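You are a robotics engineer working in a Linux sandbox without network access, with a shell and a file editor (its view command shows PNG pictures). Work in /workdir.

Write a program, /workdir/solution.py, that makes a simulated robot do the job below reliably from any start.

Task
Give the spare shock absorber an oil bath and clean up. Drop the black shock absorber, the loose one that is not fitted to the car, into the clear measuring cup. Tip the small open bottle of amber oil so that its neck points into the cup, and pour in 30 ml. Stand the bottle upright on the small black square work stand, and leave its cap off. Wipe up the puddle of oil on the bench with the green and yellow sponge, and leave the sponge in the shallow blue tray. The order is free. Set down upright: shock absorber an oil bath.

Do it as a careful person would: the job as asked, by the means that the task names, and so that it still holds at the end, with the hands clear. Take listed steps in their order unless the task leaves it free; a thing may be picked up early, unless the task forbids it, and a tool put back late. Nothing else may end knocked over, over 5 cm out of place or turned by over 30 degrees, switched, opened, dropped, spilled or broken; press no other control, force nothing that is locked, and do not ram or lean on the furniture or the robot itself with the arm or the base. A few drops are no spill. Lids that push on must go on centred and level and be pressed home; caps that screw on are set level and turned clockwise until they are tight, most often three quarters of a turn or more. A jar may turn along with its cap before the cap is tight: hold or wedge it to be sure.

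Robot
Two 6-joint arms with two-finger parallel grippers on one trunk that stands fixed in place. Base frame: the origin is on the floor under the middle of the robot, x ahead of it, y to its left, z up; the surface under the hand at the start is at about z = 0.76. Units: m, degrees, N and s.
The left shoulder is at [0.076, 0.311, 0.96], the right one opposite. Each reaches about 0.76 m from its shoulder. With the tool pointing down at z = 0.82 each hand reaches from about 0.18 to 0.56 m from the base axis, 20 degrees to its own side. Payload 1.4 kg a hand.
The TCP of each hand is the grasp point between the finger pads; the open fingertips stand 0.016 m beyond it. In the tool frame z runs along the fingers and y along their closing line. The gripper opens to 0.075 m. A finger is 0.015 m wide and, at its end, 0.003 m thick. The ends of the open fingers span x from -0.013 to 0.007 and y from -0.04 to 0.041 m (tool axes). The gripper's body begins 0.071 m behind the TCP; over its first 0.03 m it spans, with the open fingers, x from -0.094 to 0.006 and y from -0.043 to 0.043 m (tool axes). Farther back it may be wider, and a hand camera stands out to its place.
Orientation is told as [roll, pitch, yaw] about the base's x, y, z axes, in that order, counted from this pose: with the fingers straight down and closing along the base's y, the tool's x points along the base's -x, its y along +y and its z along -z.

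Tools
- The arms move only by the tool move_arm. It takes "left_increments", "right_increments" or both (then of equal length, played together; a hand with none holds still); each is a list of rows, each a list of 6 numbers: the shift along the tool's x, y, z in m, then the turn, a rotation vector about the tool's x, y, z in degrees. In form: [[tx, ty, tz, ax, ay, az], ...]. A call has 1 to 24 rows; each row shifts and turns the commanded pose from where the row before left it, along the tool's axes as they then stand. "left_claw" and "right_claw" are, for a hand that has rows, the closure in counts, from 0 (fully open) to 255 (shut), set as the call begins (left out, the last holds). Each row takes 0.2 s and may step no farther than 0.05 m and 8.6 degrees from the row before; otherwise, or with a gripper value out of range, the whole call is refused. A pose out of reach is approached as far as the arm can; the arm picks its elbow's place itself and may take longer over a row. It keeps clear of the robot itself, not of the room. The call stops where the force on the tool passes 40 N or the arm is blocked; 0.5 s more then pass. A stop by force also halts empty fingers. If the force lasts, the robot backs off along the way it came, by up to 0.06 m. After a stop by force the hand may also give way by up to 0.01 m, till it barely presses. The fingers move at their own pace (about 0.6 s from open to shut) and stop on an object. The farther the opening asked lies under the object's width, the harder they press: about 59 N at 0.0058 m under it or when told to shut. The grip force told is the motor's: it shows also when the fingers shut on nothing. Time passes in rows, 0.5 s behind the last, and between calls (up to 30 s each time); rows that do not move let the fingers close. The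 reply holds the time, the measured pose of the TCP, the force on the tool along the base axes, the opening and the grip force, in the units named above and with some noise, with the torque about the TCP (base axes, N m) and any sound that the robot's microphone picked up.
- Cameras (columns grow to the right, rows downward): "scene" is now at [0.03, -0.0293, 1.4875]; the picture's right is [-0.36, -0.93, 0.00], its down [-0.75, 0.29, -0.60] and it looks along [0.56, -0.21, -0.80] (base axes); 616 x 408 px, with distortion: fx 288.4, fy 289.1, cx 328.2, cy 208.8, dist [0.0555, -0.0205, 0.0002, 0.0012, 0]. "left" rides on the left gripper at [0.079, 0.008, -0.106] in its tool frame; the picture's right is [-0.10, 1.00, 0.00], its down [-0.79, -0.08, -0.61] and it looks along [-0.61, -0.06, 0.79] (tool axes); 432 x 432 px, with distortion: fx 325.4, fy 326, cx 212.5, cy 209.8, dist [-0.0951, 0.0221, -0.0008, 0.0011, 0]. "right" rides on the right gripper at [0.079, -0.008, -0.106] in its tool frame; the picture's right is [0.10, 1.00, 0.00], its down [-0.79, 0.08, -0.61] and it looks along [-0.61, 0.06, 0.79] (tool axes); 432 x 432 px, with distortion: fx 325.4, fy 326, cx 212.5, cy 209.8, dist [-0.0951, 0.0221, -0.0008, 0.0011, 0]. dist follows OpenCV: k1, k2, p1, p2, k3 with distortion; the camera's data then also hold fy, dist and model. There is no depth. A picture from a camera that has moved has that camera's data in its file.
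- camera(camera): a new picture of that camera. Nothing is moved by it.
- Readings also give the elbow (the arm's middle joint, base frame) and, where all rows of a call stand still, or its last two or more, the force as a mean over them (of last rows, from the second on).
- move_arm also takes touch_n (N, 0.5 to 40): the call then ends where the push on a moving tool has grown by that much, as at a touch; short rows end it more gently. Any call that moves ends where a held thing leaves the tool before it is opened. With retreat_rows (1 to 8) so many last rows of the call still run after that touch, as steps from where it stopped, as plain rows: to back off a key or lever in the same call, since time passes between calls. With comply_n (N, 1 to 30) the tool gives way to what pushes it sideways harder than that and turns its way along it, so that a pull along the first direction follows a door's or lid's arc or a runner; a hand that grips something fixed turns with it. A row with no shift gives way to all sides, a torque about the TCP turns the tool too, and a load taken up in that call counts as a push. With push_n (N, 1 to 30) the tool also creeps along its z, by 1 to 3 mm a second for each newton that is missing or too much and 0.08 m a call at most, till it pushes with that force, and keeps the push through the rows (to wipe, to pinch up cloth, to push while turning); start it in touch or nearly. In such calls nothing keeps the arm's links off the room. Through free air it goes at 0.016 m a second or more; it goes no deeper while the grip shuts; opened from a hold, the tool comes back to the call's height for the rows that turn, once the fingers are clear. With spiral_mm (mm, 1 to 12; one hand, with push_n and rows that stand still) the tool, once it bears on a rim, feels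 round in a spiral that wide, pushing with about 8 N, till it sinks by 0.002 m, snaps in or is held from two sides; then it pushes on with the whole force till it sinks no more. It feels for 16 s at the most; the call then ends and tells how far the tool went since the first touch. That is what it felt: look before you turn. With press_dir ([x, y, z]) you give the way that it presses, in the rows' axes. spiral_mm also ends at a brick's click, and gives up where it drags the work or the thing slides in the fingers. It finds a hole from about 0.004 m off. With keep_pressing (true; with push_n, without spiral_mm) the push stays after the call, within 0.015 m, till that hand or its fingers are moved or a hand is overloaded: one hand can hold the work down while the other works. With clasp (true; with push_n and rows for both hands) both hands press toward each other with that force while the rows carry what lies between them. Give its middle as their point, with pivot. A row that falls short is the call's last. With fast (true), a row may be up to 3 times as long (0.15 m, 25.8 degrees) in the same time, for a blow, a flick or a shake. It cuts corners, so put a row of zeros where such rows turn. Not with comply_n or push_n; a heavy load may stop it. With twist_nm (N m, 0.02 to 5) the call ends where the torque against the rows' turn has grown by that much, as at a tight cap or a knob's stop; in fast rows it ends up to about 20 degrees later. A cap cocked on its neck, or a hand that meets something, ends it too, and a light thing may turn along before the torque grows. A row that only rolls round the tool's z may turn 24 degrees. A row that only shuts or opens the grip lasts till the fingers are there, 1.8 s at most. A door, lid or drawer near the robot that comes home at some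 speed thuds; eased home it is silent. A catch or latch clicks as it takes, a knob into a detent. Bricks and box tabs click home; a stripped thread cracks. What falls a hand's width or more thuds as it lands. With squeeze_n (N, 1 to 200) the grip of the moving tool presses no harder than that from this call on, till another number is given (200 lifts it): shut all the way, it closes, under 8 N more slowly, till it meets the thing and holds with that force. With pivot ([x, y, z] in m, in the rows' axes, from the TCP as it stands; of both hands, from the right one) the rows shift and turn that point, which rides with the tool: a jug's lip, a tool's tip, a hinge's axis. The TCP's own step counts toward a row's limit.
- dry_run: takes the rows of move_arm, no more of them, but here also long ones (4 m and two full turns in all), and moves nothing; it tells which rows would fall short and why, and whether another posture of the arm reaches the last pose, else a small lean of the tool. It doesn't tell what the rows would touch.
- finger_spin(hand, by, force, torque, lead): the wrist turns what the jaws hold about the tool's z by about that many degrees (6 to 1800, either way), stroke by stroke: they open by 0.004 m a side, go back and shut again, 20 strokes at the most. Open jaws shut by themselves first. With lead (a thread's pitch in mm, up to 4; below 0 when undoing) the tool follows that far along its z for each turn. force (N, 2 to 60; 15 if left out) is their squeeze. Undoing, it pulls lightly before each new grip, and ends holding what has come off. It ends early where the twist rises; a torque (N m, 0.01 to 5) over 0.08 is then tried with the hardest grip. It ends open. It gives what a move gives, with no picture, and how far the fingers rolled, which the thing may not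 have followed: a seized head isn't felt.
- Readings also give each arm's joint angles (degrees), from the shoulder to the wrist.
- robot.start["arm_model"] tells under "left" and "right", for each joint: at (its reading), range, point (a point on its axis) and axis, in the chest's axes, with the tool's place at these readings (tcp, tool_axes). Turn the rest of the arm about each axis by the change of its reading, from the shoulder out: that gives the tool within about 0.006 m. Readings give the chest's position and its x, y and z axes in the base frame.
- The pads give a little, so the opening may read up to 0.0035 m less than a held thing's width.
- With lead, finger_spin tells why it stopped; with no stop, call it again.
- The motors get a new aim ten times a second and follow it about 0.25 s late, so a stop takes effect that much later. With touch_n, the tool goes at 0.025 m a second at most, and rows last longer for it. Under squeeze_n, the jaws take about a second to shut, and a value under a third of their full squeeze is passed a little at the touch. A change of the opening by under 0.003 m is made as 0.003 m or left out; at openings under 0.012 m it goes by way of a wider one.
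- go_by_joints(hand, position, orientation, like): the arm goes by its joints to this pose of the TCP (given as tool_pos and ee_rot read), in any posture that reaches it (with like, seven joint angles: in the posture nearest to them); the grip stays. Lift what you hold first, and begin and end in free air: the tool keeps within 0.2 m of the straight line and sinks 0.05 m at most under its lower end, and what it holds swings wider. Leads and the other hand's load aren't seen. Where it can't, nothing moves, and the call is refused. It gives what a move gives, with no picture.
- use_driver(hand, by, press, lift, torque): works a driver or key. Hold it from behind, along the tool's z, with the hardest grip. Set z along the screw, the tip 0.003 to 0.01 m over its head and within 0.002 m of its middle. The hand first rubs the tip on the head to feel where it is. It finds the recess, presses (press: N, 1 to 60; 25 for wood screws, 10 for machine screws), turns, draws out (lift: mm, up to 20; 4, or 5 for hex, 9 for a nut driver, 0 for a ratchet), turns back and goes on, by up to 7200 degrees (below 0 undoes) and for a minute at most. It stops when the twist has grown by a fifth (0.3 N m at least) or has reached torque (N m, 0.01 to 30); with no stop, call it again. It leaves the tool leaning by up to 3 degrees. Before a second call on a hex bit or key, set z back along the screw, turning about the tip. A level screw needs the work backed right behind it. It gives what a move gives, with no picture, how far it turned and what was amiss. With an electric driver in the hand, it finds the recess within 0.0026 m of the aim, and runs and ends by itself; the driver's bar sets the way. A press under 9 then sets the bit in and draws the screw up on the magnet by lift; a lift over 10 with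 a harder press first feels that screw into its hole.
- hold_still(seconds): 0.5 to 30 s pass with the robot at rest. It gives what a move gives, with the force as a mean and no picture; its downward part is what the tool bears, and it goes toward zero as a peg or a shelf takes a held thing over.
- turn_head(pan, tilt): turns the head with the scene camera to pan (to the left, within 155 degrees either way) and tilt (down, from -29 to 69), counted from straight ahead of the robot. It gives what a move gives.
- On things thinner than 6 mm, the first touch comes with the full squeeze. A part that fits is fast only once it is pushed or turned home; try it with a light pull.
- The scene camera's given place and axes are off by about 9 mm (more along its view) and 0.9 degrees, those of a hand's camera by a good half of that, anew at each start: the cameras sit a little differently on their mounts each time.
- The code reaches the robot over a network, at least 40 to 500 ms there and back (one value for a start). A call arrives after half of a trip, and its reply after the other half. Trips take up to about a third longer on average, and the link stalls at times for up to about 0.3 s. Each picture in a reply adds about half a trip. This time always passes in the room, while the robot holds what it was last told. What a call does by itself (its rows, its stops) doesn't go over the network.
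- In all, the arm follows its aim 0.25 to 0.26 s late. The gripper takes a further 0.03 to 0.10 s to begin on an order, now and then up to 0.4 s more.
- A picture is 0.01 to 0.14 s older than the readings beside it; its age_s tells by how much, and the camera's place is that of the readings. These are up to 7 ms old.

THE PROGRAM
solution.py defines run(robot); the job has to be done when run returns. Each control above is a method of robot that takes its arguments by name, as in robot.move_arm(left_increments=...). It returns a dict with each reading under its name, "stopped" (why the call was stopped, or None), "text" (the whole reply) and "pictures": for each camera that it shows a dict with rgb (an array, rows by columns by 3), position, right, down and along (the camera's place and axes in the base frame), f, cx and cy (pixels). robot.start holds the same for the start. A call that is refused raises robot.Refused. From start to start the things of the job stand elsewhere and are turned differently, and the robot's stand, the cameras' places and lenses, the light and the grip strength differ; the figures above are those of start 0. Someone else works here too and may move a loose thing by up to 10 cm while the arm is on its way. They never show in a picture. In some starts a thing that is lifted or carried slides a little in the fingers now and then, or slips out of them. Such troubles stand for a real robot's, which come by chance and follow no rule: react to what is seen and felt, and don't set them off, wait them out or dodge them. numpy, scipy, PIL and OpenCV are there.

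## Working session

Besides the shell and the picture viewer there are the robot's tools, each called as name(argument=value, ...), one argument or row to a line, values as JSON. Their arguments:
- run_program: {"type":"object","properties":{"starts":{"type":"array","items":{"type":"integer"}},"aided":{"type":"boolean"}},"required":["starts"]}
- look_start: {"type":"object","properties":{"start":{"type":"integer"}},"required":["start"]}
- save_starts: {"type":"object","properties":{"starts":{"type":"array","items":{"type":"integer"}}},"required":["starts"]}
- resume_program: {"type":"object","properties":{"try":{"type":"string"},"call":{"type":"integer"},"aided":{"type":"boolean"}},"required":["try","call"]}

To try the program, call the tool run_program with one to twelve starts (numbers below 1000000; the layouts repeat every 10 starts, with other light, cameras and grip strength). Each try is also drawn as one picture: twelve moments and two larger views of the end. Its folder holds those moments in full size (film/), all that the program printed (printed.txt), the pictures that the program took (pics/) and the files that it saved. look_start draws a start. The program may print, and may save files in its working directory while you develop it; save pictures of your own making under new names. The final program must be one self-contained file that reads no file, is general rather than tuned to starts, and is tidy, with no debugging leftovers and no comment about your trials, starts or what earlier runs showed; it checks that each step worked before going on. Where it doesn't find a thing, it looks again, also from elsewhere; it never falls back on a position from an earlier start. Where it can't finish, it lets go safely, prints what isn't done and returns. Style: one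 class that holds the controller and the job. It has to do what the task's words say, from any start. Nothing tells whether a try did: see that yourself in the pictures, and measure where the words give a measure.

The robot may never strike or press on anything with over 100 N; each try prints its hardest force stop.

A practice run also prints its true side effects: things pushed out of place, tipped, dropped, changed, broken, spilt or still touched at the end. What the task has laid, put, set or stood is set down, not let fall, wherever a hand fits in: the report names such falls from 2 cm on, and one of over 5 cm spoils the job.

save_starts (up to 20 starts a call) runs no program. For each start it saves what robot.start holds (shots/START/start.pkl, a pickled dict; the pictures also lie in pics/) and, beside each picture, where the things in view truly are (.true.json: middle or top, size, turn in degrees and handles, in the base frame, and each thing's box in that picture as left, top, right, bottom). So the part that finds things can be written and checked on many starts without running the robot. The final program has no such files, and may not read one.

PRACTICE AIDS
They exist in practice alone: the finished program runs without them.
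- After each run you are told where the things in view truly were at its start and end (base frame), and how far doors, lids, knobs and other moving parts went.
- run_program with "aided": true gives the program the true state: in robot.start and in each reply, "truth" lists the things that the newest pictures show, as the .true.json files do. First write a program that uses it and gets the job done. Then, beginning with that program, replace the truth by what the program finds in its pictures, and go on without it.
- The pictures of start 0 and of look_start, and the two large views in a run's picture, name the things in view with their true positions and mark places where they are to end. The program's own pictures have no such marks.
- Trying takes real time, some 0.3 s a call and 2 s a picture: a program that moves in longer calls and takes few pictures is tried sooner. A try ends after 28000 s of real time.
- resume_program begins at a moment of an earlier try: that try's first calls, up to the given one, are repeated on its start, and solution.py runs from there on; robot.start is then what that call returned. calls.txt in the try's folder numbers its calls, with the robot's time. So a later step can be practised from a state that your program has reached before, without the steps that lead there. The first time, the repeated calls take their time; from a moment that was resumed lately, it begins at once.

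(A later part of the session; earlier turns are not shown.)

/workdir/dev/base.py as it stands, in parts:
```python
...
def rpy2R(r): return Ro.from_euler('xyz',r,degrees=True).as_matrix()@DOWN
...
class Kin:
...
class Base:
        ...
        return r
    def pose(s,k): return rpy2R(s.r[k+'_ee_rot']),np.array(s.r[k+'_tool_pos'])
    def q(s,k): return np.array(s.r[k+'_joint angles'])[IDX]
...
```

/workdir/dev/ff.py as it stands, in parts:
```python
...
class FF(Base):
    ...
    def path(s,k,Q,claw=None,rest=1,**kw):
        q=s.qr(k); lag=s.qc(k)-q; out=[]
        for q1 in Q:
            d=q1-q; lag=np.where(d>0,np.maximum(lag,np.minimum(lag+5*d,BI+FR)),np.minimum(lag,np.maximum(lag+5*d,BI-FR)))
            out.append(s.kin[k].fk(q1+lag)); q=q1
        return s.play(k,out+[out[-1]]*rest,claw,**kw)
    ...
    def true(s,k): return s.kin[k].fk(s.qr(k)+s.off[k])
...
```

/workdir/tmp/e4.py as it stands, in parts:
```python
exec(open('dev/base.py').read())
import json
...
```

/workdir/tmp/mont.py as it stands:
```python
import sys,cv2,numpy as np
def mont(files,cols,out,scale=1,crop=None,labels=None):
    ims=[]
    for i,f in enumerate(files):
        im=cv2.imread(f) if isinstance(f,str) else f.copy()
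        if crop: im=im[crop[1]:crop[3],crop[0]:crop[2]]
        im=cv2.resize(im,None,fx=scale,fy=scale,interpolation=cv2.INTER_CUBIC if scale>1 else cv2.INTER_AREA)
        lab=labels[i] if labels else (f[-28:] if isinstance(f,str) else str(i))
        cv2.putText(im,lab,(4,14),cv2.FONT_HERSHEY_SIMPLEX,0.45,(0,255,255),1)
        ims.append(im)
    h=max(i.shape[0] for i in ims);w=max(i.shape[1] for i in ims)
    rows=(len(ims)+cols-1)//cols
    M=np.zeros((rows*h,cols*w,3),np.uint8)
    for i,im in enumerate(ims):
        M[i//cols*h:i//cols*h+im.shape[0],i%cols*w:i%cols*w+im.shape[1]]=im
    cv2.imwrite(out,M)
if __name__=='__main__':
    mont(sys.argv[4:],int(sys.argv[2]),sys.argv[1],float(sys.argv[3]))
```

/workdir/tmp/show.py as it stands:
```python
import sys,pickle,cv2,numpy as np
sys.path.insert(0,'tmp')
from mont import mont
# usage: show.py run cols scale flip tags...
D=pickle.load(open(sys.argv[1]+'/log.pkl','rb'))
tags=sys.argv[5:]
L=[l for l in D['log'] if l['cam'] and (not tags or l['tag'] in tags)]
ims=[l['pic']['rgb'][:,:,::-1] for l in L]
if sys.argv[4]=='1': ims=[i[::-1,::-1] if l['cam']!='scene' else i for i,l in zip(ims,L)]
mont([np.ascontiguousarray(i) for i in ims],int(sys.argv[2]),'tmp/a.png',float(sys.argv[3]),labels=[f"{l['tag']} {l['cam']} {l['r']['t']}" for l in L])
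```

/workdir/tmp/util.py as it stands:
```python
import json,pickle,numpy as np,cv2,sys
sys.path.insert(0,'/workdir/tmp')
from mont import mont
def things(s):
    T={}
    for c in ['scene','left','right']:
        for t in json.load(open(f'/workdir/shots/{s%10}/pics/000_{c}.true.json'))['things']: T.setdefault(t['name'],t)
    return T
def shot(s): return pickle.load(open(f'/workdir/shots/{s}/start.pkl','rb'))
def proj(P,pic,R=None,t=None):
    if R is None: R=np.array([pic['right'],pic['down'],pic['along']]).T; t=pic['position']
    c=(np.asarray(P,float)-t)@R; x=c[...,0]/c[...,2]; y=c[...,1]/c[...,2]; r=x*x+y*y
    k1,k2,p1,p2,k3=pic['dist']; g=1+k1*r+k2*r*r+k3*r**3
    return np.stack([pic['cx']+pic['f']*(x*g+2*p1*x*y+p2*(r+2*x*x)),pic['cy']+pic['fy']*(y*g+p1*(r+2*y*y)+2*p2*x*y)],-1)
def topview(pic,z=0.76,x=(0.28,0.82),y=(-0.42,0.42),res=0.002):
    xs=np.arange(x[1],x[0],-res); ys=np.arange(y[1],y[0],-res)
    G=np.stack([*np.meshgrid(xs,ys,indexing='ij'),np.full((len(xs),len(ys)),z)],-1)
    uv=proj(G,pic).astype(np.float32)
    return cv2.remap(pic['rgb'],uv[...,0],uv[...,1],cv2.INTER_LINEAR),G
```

```bash
cd /workdir; python tmp/show.py runs/014_start10 4 0.9 1 sponge wipe tray shock; cp tmp/a.png tmp/b.png; python tmp/show.py runs/014_start10 2 1.4 1 scene end; cat runs/014_start10/out.txt
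```

```text
var 1
above 11.6 [0.3789 0.1195 0.8037] 0.075 0.1 [-0.8, 1.4, 2.1] [0.368, 0.114, 0.768] 0 28.0 [0.76, 0.776] None
touch 13.5 [0.3786 0.1188 0.7917] 0.049 0.0 [0.1, -0.3, 0.9] [0.368, 0.114, 0.768] 0 28.0 [0.76, 0.776] stopped in row 5 (left hand): the force on the tool changed by as much as was asked; the commanded pose now lies on the row's line, as far along as the tool got
back 14.7 [0.3794 0.1184 0.794 ] 0.049 0.1 [2.8, -0.1, -1.8] [0.368, 0.114, 0.768] 0 28.0 [0.76, 0.776] None
grip 18.6 [0.3794 0.1178 0.7957] 0.0 33.4 [-2.4, 1.0, -1.9] [0.368, 0.114, 0.768] 0 28.0 [0.76, 0.776] None
lift 20.6 [0.3791 0.1192 0.9104] 0.0 33.9 [-0.5, -0.3, -2.4] [0.368, 0.114, 0.768] 0 28.0 [0.76, 0.776] None
over 24.9 [0.5035 0.145  0.8886] 0.0 33.5 [3.2, -2.0, -0.9] [0.368, 0.114, 0.768] 0 28.0 [0.76, 0.776] None
in 30.0 [0.638  0.1748 0.9203] 0.0 33.3 [0.1, -0.4, 2.6] [0.368, 0.114, 0.768] 0 28.0 [0.76, 0.776] None
open 31.5 [0.6379 0.1748 0.9201] 0.0279 0.0 [0.7, 0.0, 2.5] [0.368, 0.114, 0.768] 0 28.0 [0.76, 0.776] None
away 33.1 [0.6301 0.1755 0.9907] 0.0279 0.1 [2.0, 0.1, -1.4] [0.368, 0.114, 0.768] 0 28.0 [0.76, 0.776] None
{'name': 'measuring cup', 'centre': [0.504, 0.145, 0.79], 'size': [0.058, 0.057, 0.06], 'yaw': 62.0, 'tilt': 0, 'foot_top_z': [0.76, 0.82]}
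at 44.4 [ 0.4214 -0.137   0.7882] 0.075 0.0 [3.2, 1.9, -1.3] [0.422, -0.133, 0.776] None None 0.792 None
grip 46.9 [ 0.4218 -0.1365  0.7886] 0.0414 6.2 [2.1, 0.4, -0.7] [0.422, -0.133, 0.777] None None 0.793 None
lift 48.3 [ 0.4224 -0.138   0.837 ] 0.0412 5.0 [0.0, 0.3, -1.0] [0.422, -0.134, 0.821] None None 0.84 None
down 54.3 [ 0.4416 -0.0202  0.7851] 0.0416 6.9 [0.8, 1.2, 6.8] [0.44, -0.016, 0.776] None None 0.793 None
wiped 57.2 [0.4479 0.0598 0.7899] 0.0414 6.2 [-4.6, -7.1, 4.5] [0.449, 0.059, 0.776] None None 0.794 None
down 64.0 [0.44   0.0706 0.7873] 0.0416 6.9 [-7.1, -5.8, 5.6] [0.438, 0.074, 0.776] None None 0.793 None
wiped 66.4 [0.4497 0.0174 0.7895] 0.0414 5.7 [3.4, 4.8, 2.8] [0.448, 0.026, 0.777] None None 0.795 None
down 73.7 [0.4099 0.0464 0.7866] 0.0416 6.8 [-2.5, -3.5, 5.9] [0.409, 0.049, 0.776] None None 0.792 None
wiped 75.9 [0.4629 0.0495 0.7893] 0.0414 6.4 [-6.8, -3.8, 3.8] [0.459, 0.055, 0.776] None None 0.794 None
[ 10.9495  59.6844  36.9674  74.6198  71.9346 -63.6603] [ 10.9495  61.2574  54.5121  55.502   71.9346 -63.6603]
over 87.3 [ 0.5661 -0.191   0.829 ] 0.0412 5.3 [-6.4, 0.0, -0.7] [0.566, -0.188, 0.813] None None 0.834 None
in 89.4 [ 0.5645 -0.1904  0.7943] 0.0414 5.8 [-6.3, -0.4, 4.3] [0.565, -0.188, 0.782] None None 0.8 None
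away 92.4 [ 0.5581 -0.1938  0.855 ] 0.0663 0.0 [-8.8, -1.1, -1.6] [0.579, -0.195, 0.79] None None 0.811 None
{'name': 'parts tray', 'centre': [0.575, -0.194, 0.77], 'size': [0.1, 0.075, 0.02], 'yaw': 77.0, 'tilt': 0, 'foot_top_z': [0.76, 0.78]}
```

View /workdir/tmp/b.png

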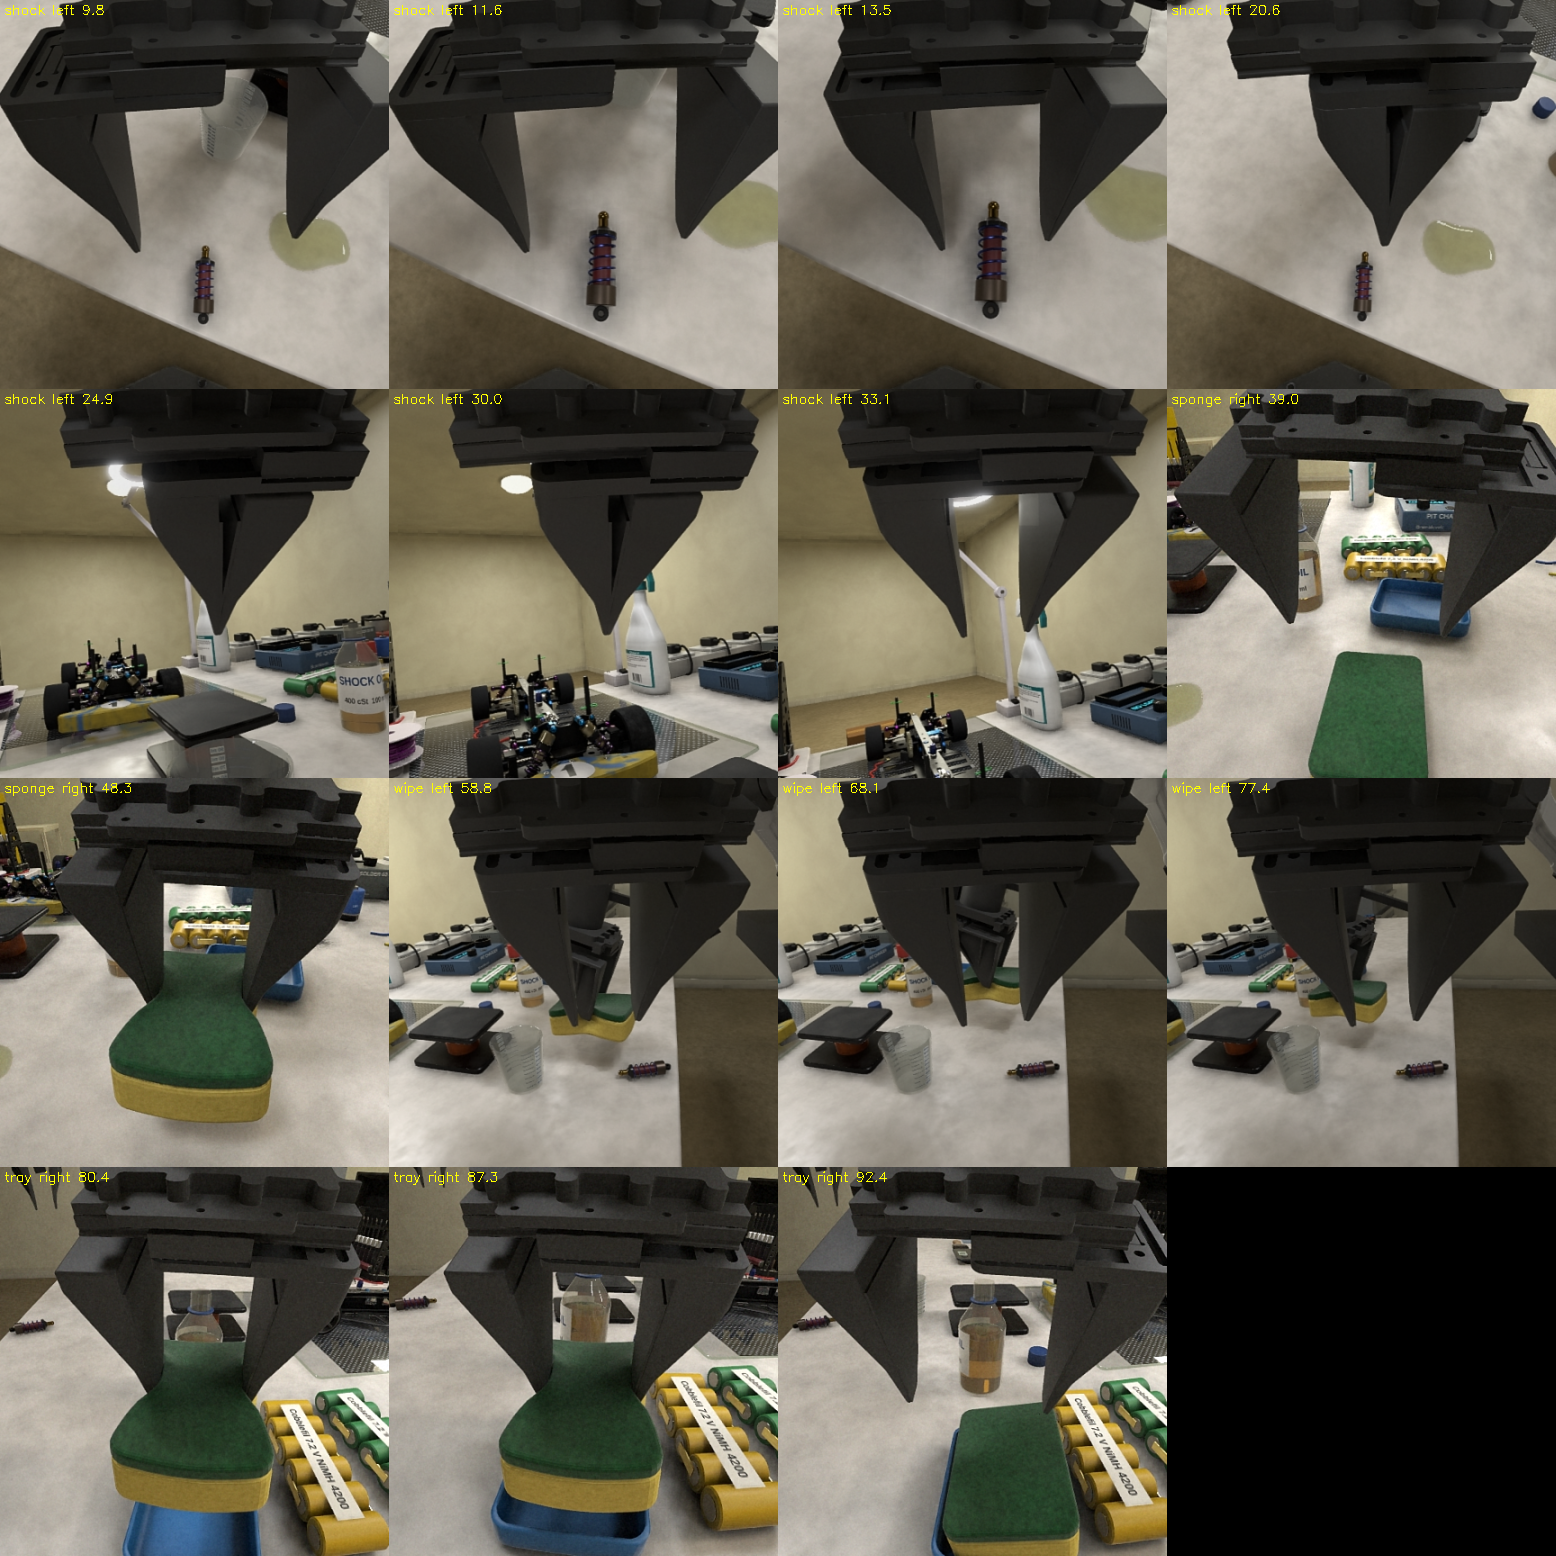

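View /workdir/tmp/a.png

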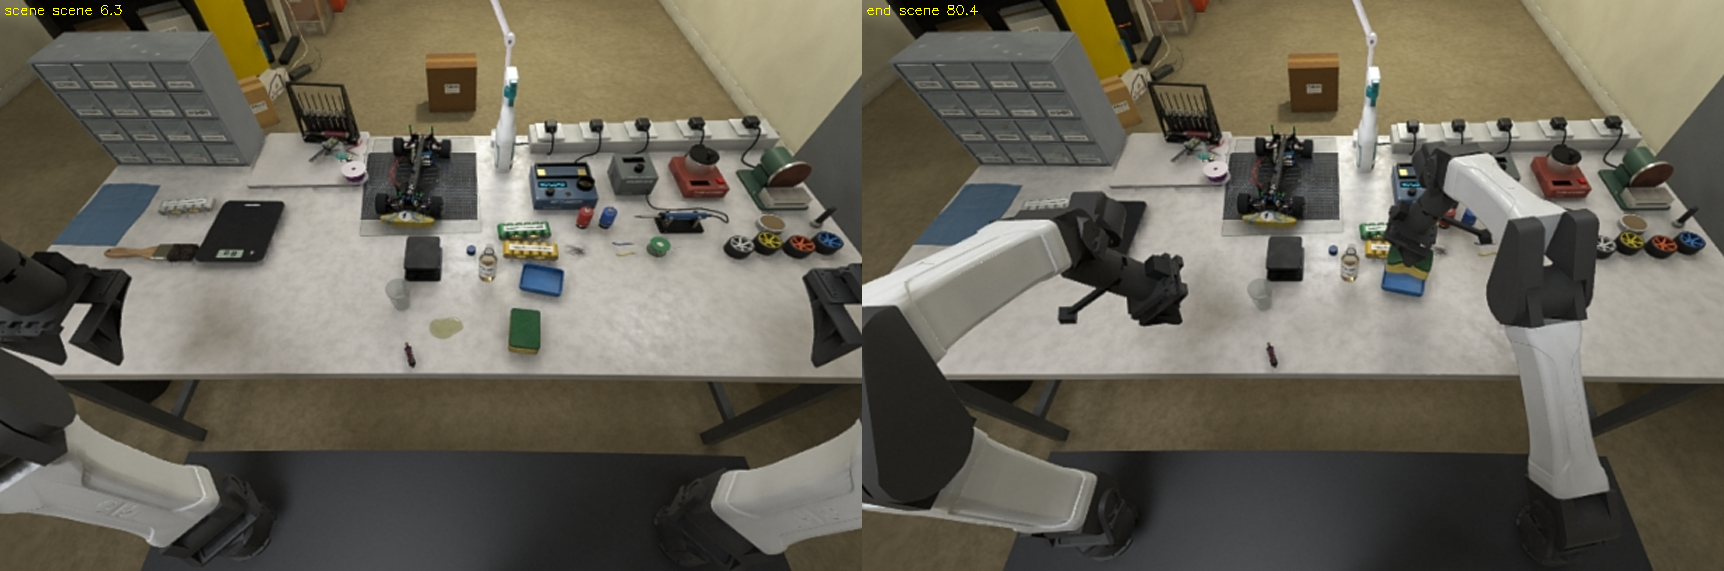

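```bash
cd /workdir; python - <<'E'
import pickle
for r in ['004_start0','005_start0','010_start0','011_start0']:
    D=pickle.load(open(f'runs/{r}/log.pkl','rb'))
    print(r,[(i,l['tag'],l['cam']) for i,l in enumerate(D['log']) if l['cam']])
E
python tmp/show.py runs/004_start0 2 1.8 1 cup bottle
```

```text
004_start0 [(0, 'g1', 'left'), (1, 'g1b', 'left'), (2, 'half', 'right'), (3, 'g2', 'left'), (4, 'g2b', 'left'), (5, 'g3', 'left'), (6, 'g3b', 'left'), (7, 'shut', 'right'), (8, '', 'scene'), (9, 'cup', 'left'), (10, 'cup', 'left'), (11, 'bottle', 'right'), (12, 'bottle', 'right')]
005_start0 [(0, 'pre', 'left'), (1, 'at', 'left'), (2, 'gripped', 'left'), (3, 't20', 'right'), (4, 't40', 'right'), (5, 't55', 'right'), (6, 't55', 'scene'), (7, 't55', 'left')]
010_start0 [(0, 't', 'right'), (1, 't55', 'left'), (2, 't', 'right'), (3, 't', 'right'), (4, 't', 'right'), (5, 't', 'right'), (6, 't', 'right'), (7, 't', 'right'), (8, 't', 'right'), (9, 't', 'right'), (10, 't55', 'left')]
011_start0 [(0, 't', 'right'), (1, 't', 'right'), (2, 't', 'right'), (3, 't', 'right'), (4, 't', 'right'), (5, 't', 'right'), (6, 't', 'right'), (7, 't', 'right'), (8, 't', 'right'), (9, 't', 'right'), (10, 't55', 'left'), (11, 't', 'left')]
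```

View /workdir/tmp/a.png

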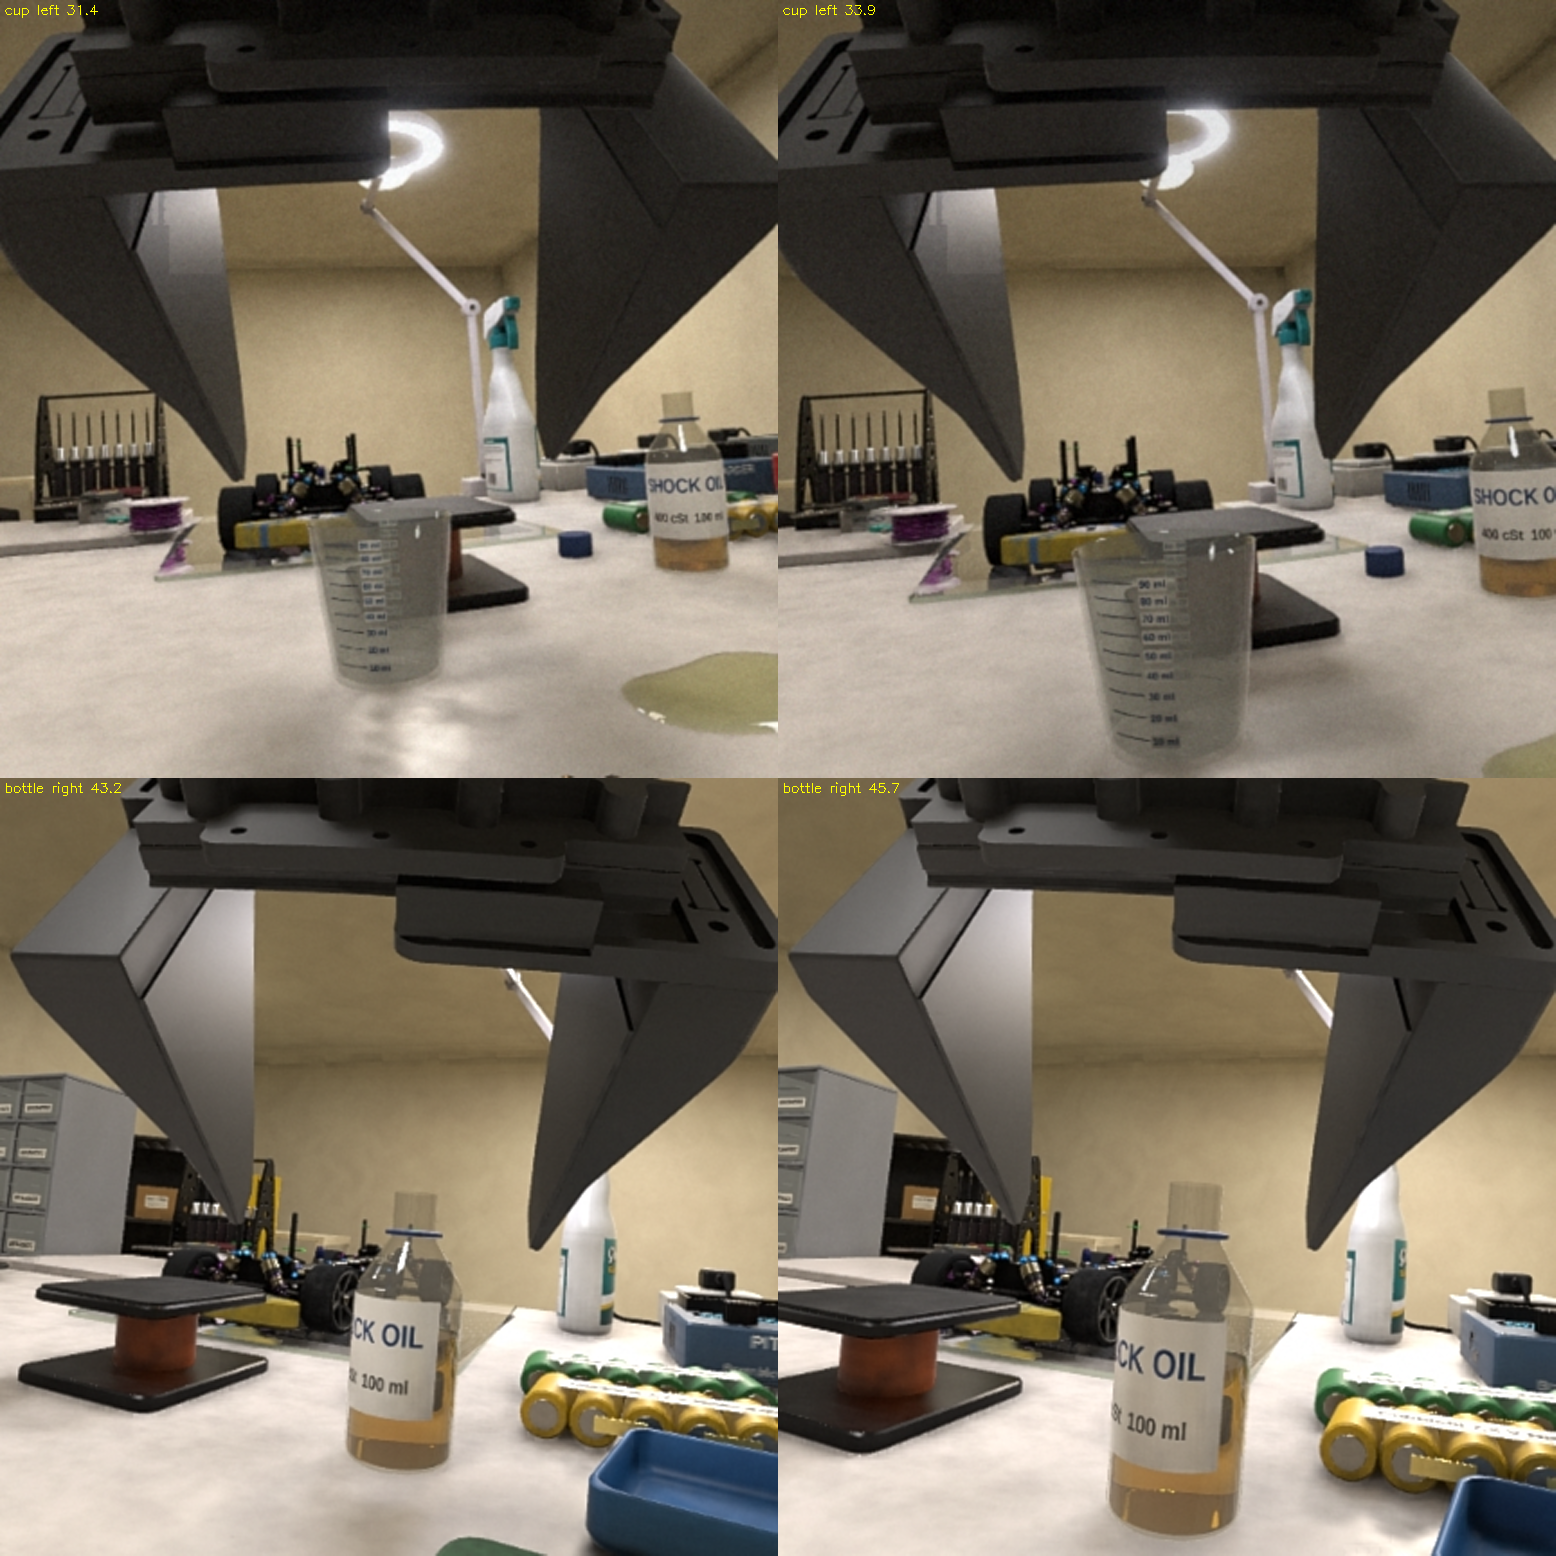

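```bash
cd /workdir; python - <<'E'
import pickle,sys,numpy as np
sys.path.insert(0,'tmp')
from mont import mont
ims=[]
for r,idx in [('005_start0',[0,2,5]),('011_start0',[1,4,8])]:
    D=pickle.load(open(f'runs/{r}/log.pkl','rb'))
    for i in idx: ims.append(np.ascontiguousarray(D['log'][i]['pic']['rgb'][::-1,::-1,::-1]))
mont(ims,3,'tmp/a.png',1.2)
E
cat dev/x5.py
```

```text
def run(robot):
    s=Base(robot); k='left'
    for p,R in (([0.6,0.05,0.93],hand(-25,60)),([0.4,0.2,0.9],hand(-10,5))):
        s.goj(k,R,p); q0=s.qc(k); P('posture',q0)
        for d in [0,1,2,2.25,2.5,2.75,3,3,2.5,2,1.5,1,0.75,0.5,0.25,0,-2,0,-2,0]:
            s.toq(k,q0+d); P(d,(s.qr(k)-q0).round(2),(s.qc(k)-s.qr(k)).round(2),s.r[k+'_contact_force'])
        s.note(robot.hold_still(seconds=3)); P('hold',(s.qr(k)-q0).round(2))
```

View /workdir/tmp/a.png

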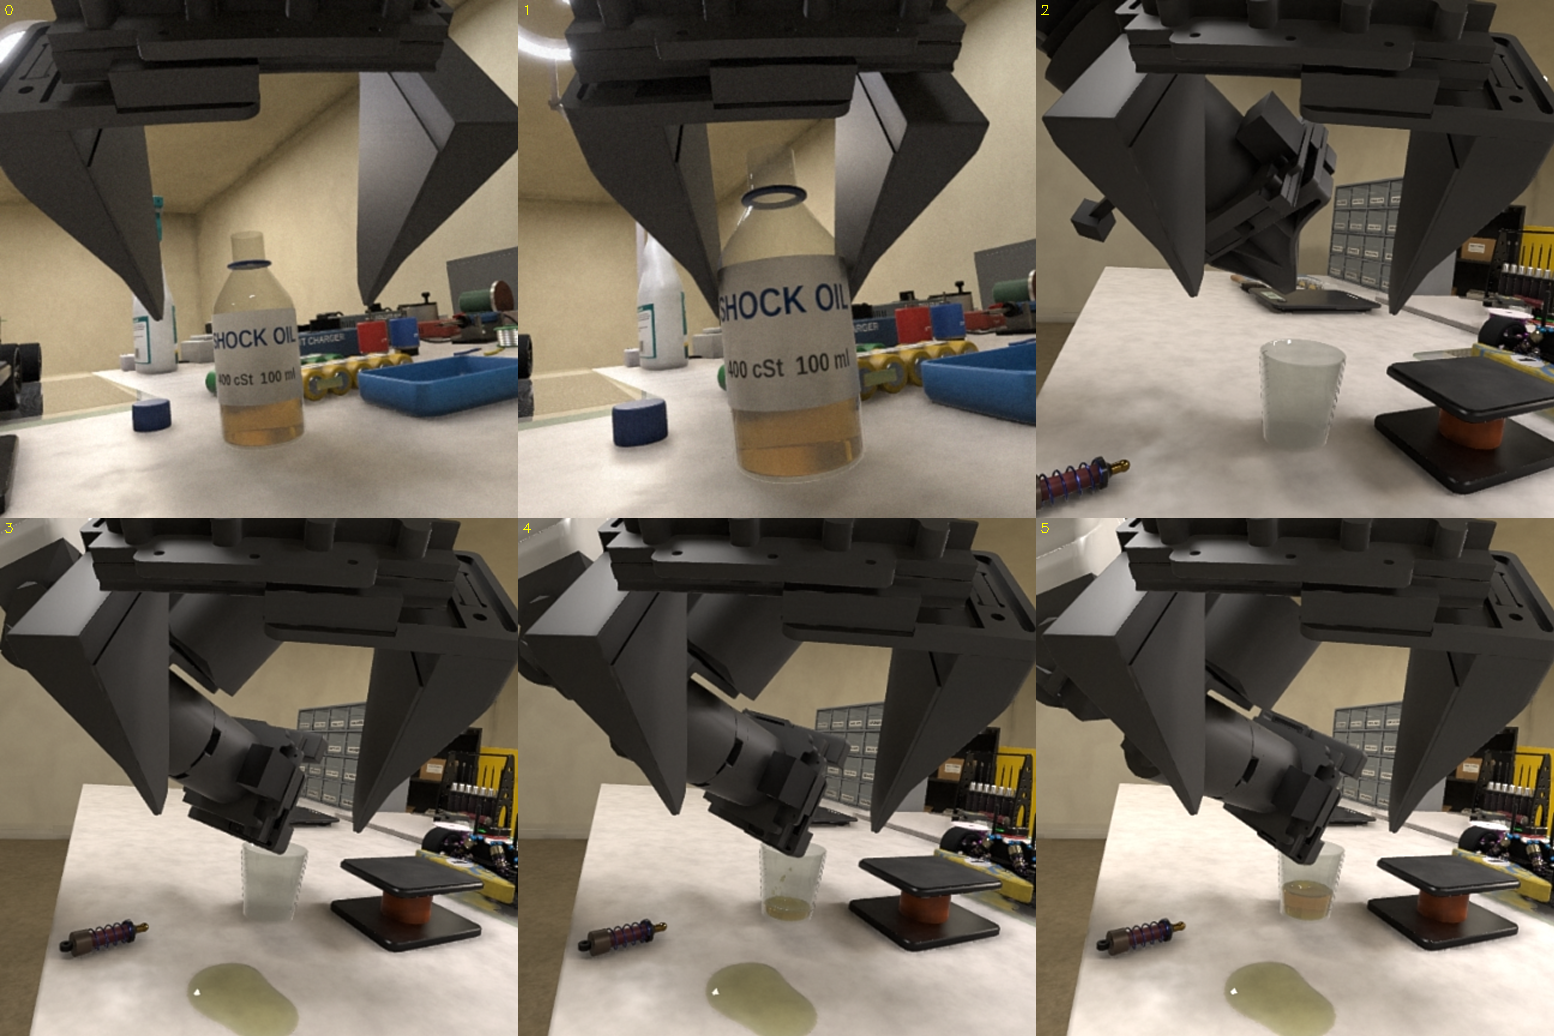

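```bash
cd /workdir
python - <<'E'
import sys; sys.path.insert(0,'tmp')
from util import *
ims=[]
s=shot(0); print({k:(v if k!='rgb' else v.shape) for k,v in s['pictures']['left'].items()}); print(s['pictures']['scene']['position'],s['pictures']['scene']['right'])
for n in [2,13,24,35,46,57,8,19,21]:
    s=shot(n); p=s['pictures']['scene']; T=things(n)
    c=proj(np.array([T['work stand']['centre'][0]-0.1,T['work stand']['centre'][1]-0.1,0.76]) if 'work stand' in T else np.array([0.53,0,0.76]),p).astype(int)
    im=p['rgb'][max(0,c[1]-65):c[1]+65,max(0,c[0]-100):c[0]+100,::-1]
    ims.append(np.ascontiguousarray(im))
print(list(T))
mont(ims,3,'tmp/a.png',2.6)
E
```

```text
{'position': array([0.1741, 0.4744, 1.1371]), 'right': array([0.0941, 0.9955, 0.0161]), 'down': array([ 0.7871, -0.0842,  0.611 ]), 'along': array([ 0.6096, -0.0449, -0.7915]), 'f': 325.4, 'cx': 212.5, 'cy': 209.8, 'fy': 326.0, 'dist': array([-0.0951,  0.0221, -0.0008,  0.0011,  0.    ]), 'model': 'radial', 'age_s': 0.03, 'rgb': (432, 432, 3)}
[ 0.03   -0.0293  1.4875] [-0.3595 -0.9331  0.    ]
['shock absorber', 'measuring cup', 'shock oil bottle', 'car work stand', 'sponge', 'parts tray', 'motor wire', 'solder reel', 'battery pack', 'electric motor']
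```

View /workdir/tmp/a.png

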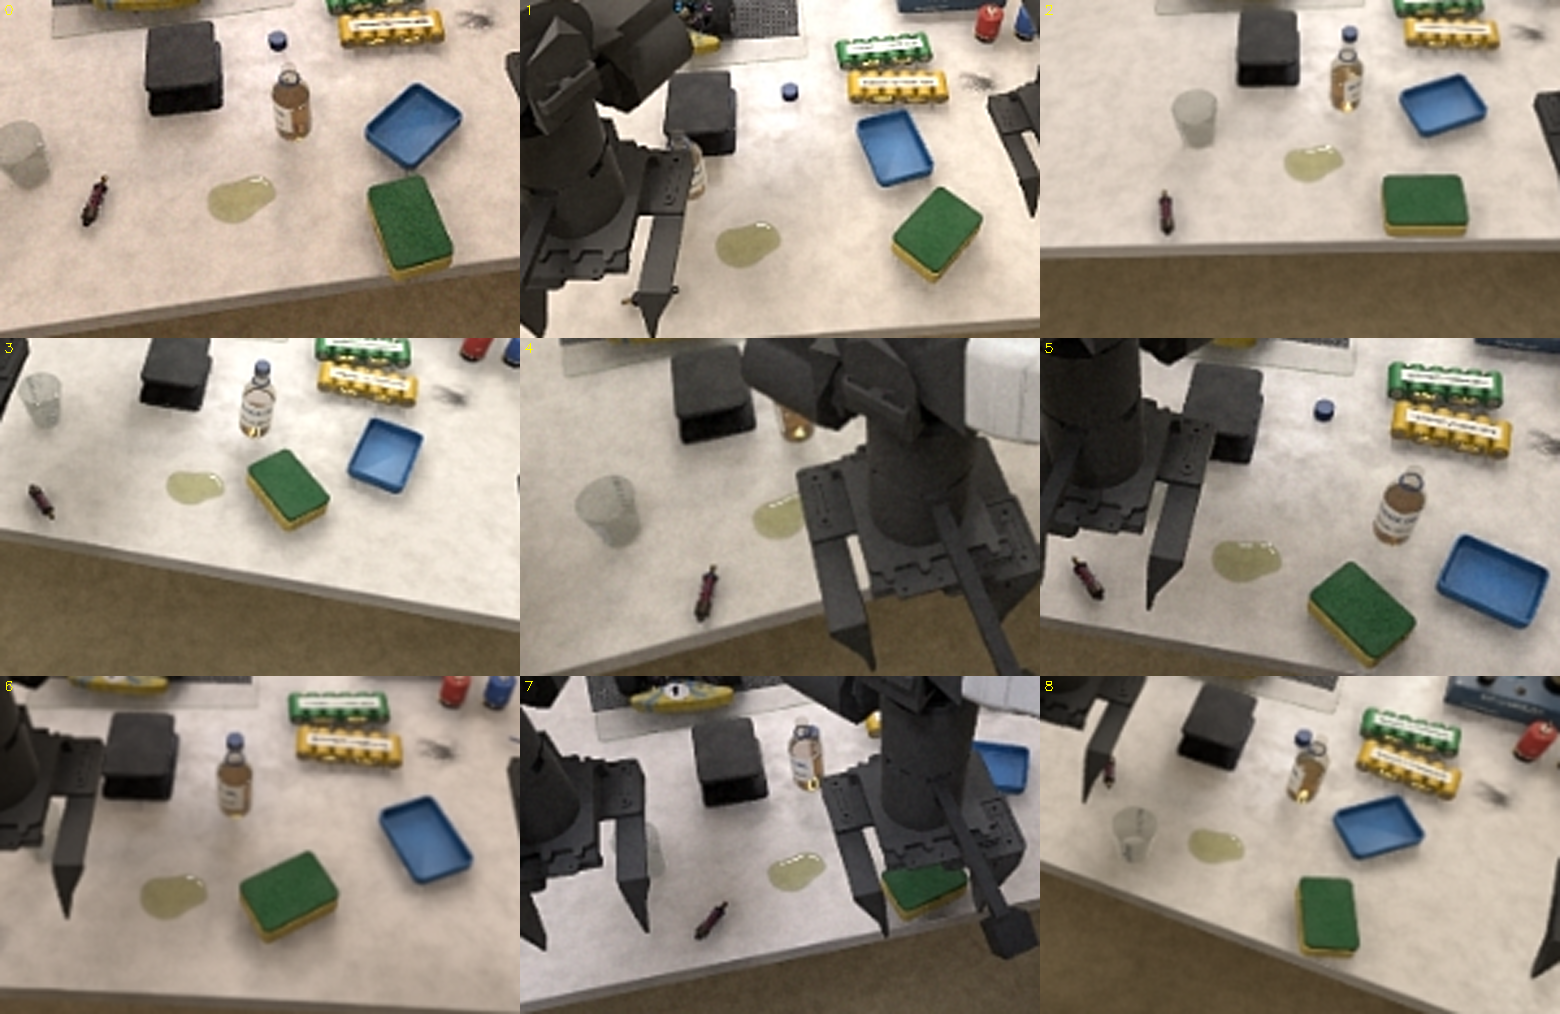

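```bash
mkdir -p /workdir/src; cd /workdir; python - <<'E'
import sys; sys.path.insert(0,'tmp')
from util import *
exec(open('dev/base.py').read())
s=shot(0)
for k in('left','right'):
    K=Kin(s,k); print(k,K.sg,K.l1,K.l2,K.l3,K.r0,K.bend,K.w,K.pt[0],K.pt[1],K.rng.tolist())
for n in (0,1,2,13):
  s=shot(n)
  for k in('left','right'):
    p=s['pictures'][k]; R=rpy2R(s[k+'_ee_rot']); print(n,k,R.T@(p['position']-s[k+'_tool_pos']),R.T@p['along'],R.T@p['right'],p['f'],p['cx'],p['cy'],p['dist'])
print(repr(p['right'][0]),repr(p['position'][0]))
for n in range(10):
    T=things(n); print(n,*[f"{a[:9]} {T[a]['centre'][0]:.3f} {T[a]['centre'][1]:.3f} {T[a].get('yaw')}|" for a in ['shock absorber', 'measuring cup', 'shock oil bottle', 'car work stand', 'sponge', 'parts tray'] if a in T])
print(things(0)['sponge'],things(0)['car work stand'])
E
```

```text
left -1.0 0.2640158517968192 0.2522377648172454 0.07398972804199194 0.020030227157973028 13.771302160405867 [-0.044   0.     -0.1664] [0.0599 0.3    0.9193] [0.0763 0.3115 0.9602] [[-148.0, 173.0], [-88.0, 118.0], [2.0, 175.0], [-88.0, 88.0], [2.0, 178.0], [-118.0, 118.0]]
right 1.0 0.26394872608141146 0.2522289832671892 0.07393048343279962 0.020000249998437525 13.767157797601385 [-0.044   0.0001 -0.1664] [ 0.0599 -0.3     0.9193] [ 0.0799 -0.2999  0.9602] [[-148.0, 173.0], [-88.0, 118.0], [2.0, 175.0], [-88.0, 88.0], [2.0, 178.0], [-118.0, 118.0]]
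0 left [ 0.0794  0.0071 -0.1071] [-0.6081 -0.0595  0.7917] [-0.0976  0.9953 -0.0003] 325.4 212.5 209.8 [-0.0951  0.0221 -0.0008  0.0011  0.    ]
0 right [ 0.08   -0.0082 -0.1067] [-0.6081  0.0591  0.7917] [ 0.0968  0.9953 -0.    ] 325.4 212.5 209.8 [-0.0951  0.0221 -0.0008  0.0011  0.    ]
1 left [ 0.0789  0.0083 -0.1069] [-0.6088 -0.0599  0.7911] [-0.0978  0.9952  0.0001] 325.4 212.5 209.8 [-0.0951  0.0221 -0.0008  0.0011  0.    ]
1 right [ 0.0787 -0.0078 -0.107 ] [-0.6089  0.0604  0.7909] [ 0.0981  0.9951 -0.0005] 325.4 212.5 209.8 [-0.0951  0.0221 -0.0008  0.0011  0.    ]
2 left [ 0.0801  0.0075 -0.1072] [-0.6089 -0.0607  0.7909] [-0.0983  0.9951  0.0006] 325.4 212.5 209.8 [-0.0951  0.0221 -0.0008  0.0011  0.    ]
2 right [ 0.08   -0.0076 -0.1068] [-0.6094  0.0592  0.7906] [0.0967 0.9953 0.    ] 325.4 212.5 209.8 [-0.0951  0.0221 -0.0008  0.0011  0.    ]
13 left [ 0.0798  0.007  -0.107 ] [-0.6089 -0.059   0.791 ] [-0.0963  0.9953  0.0001] 325.4 212.5 209.8 [-0.0951  0.0221 -0.0008  0.0011  0.    ]
13 right [ 0.0802 -0.0079 -0.1067] [-0.6091  0.0601  0.7908] [ 0.097   0.9954 -0.0009] 325.4 212.5 209.8 [-0.0951  0.0221 -0.0008  0.0011  0.    ]
np.float64(-0.1074) np.float64(0.3173)Traceback (most recent call last):
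  File "<stdin>", line 13, in <module>
KeyError: 'centre'
```

```bash
cd /workdir; python - <<'E'
import sys; sys.path.insert(0,'tmp')
from util import *
print(things(0)['sponge'],things(0)['car work stand'],things(0)['parts tray'],things(0)['shock absorber'],sep='\n')
for n in range(10):
    T={}
    for m in range(n,60,10):
      for c in ['scene','left','right']:
        for t in json.load(open(f'/workdir/shots/{m}/pics/000_{c}.true.json'))['things']: T.setdefault(t['name'],t)
    f=lambda t:(t.get('centre') or t.get('top') or t.get('middle'))
    print(n,*[f"{a[:9]} {f(T[a])[0]:.3f} {f(T[a])[1]:.3f} {T[a].get('yaw')}|" for a in ['shock absorber', 'measuring cup', 'shock oil bottle', 'car work stand', 'sponge', 'parts tray'] if a in T])
E
```

```text
{'name': 'sponge', 'centre': [0.422, -0.133, 0.776], 'corners': [[0.47, -0.108, 0.763], [0.381, -0.098, 0.763], [0.374, -0.158, 0.777], [0.463, -0.168, 0.789]], 'top_z': 0.792, 'box': [298, 232, 328, 271]}
{'name': 'car work stand', 'top': [0.62, 0.1, 0.81], 'size': [0.1, 0.08], 'yaw': 180.0}
{'name': 'parts tray', 'centre': [0.564, -0.188, 0.77], 'size': [0.1, 0.075, 0.02], 'yaw': 76.0, 'tilt': 0, 'foot_top_z': [0.76, 0.78], 'box': [298, 197, 332, 221]}
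{'name': 'shock absorber', 'centre': [0.368, 0.114, 0.768], 'size': [0.061, 0.022, 0.016], 'yaw': 28.0, 'tilt': 0, 'foot_top_z': [0.76, 0.776], 'box': [220, 293, 235, 313]}
0 shock abs 0.368 0.114 28.0| measuring 0.504 0.145 62.0| shock oil 0.584 -0.058 -125.0| car work  0.620 0.100 180.0| sponge 0.422 -0.133 None| parts tra 0.564 -0.188 76.0|
1 shock abs 0.545 0.268 -149.0| measuring 0.442 0.188 85.0| shock oil 0.620 0.008 174.0| car work  0.670 0.150 -180.0| sponge 0.434 -0.069 None| parts tra 0.593 -0.101 -51.0|
2 shock abs 0.506 0.197 -7.0| measuring 0.558 0.275 0.0| shock oil 0.575 -0.028 178.0| car work  0.670 0.100 180.0| sponge 0.421 -0.134 None| parts tra 0.549 -0.167 -51.0|
3 shock abs 0.381 0.145 108.0| measuring 0.497 0.216 -168.0| shock oil 0.521 0.111 -24.0| car work  0.620 0.100 180.0| sponge 0.428 -0.181 None| parts tra 0.555 -0.150 -167.0|
4 shock abs 0.467 0.166 20.0| measuring 0.585 0.138 -154.0| shock oil 0.640 -0.057 -15.0| car work  0.720 0.050 180.0| sponge 0.466 -0.140 None| parts tra 0.621 -0.187 110.0|
5 shock abs 0.473 0.273 -126.0| measuring 0.614 0.314 127.0| shock oil 0.655 0.027 -92.0| car work  0.720 0.150 180.0| sponge 0.547 -0.027 None| parts tra 0.632 -0.148 164.0|
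6 shock abs 0.466 0.080 -9.0| measuring 0.569 0.163 62.0| shock oil 0.652 -0.041 143.0| car work  0.720 0.050 180.0| sponge 0.482 -0.202 None| parts tra 0.653 -0.199 38.0|
7 shock abs 0.379 0.201 53.0| measuring 0.490 0.159 -122.0| shock oil 0.508 -0.114 -109.0| car work  0.620 0.100 180.0| sponge 0.389 -0.087 None| parts tra 0.458 -0.220 -108.0|
8 shock abs 0.387 0.299 -100.0| measuring 0.494 0.248 -74.0| shock oil 0.565 0.025 -147.0| car work  0.620 0.150 180.0| sponge 0.436 -0.040 None| parts tra 0.520 -0.200 -157.0|
9 shock abs 0.436 0.103 -36.0| measuring 0.537 0.173 72.0| shock oil 0.635 -0.054 -162.0| car work  0.670 0.050 180.0| sponge 0.426 -0.165 None| parts tra 0.592 -0.305 67.0|
```

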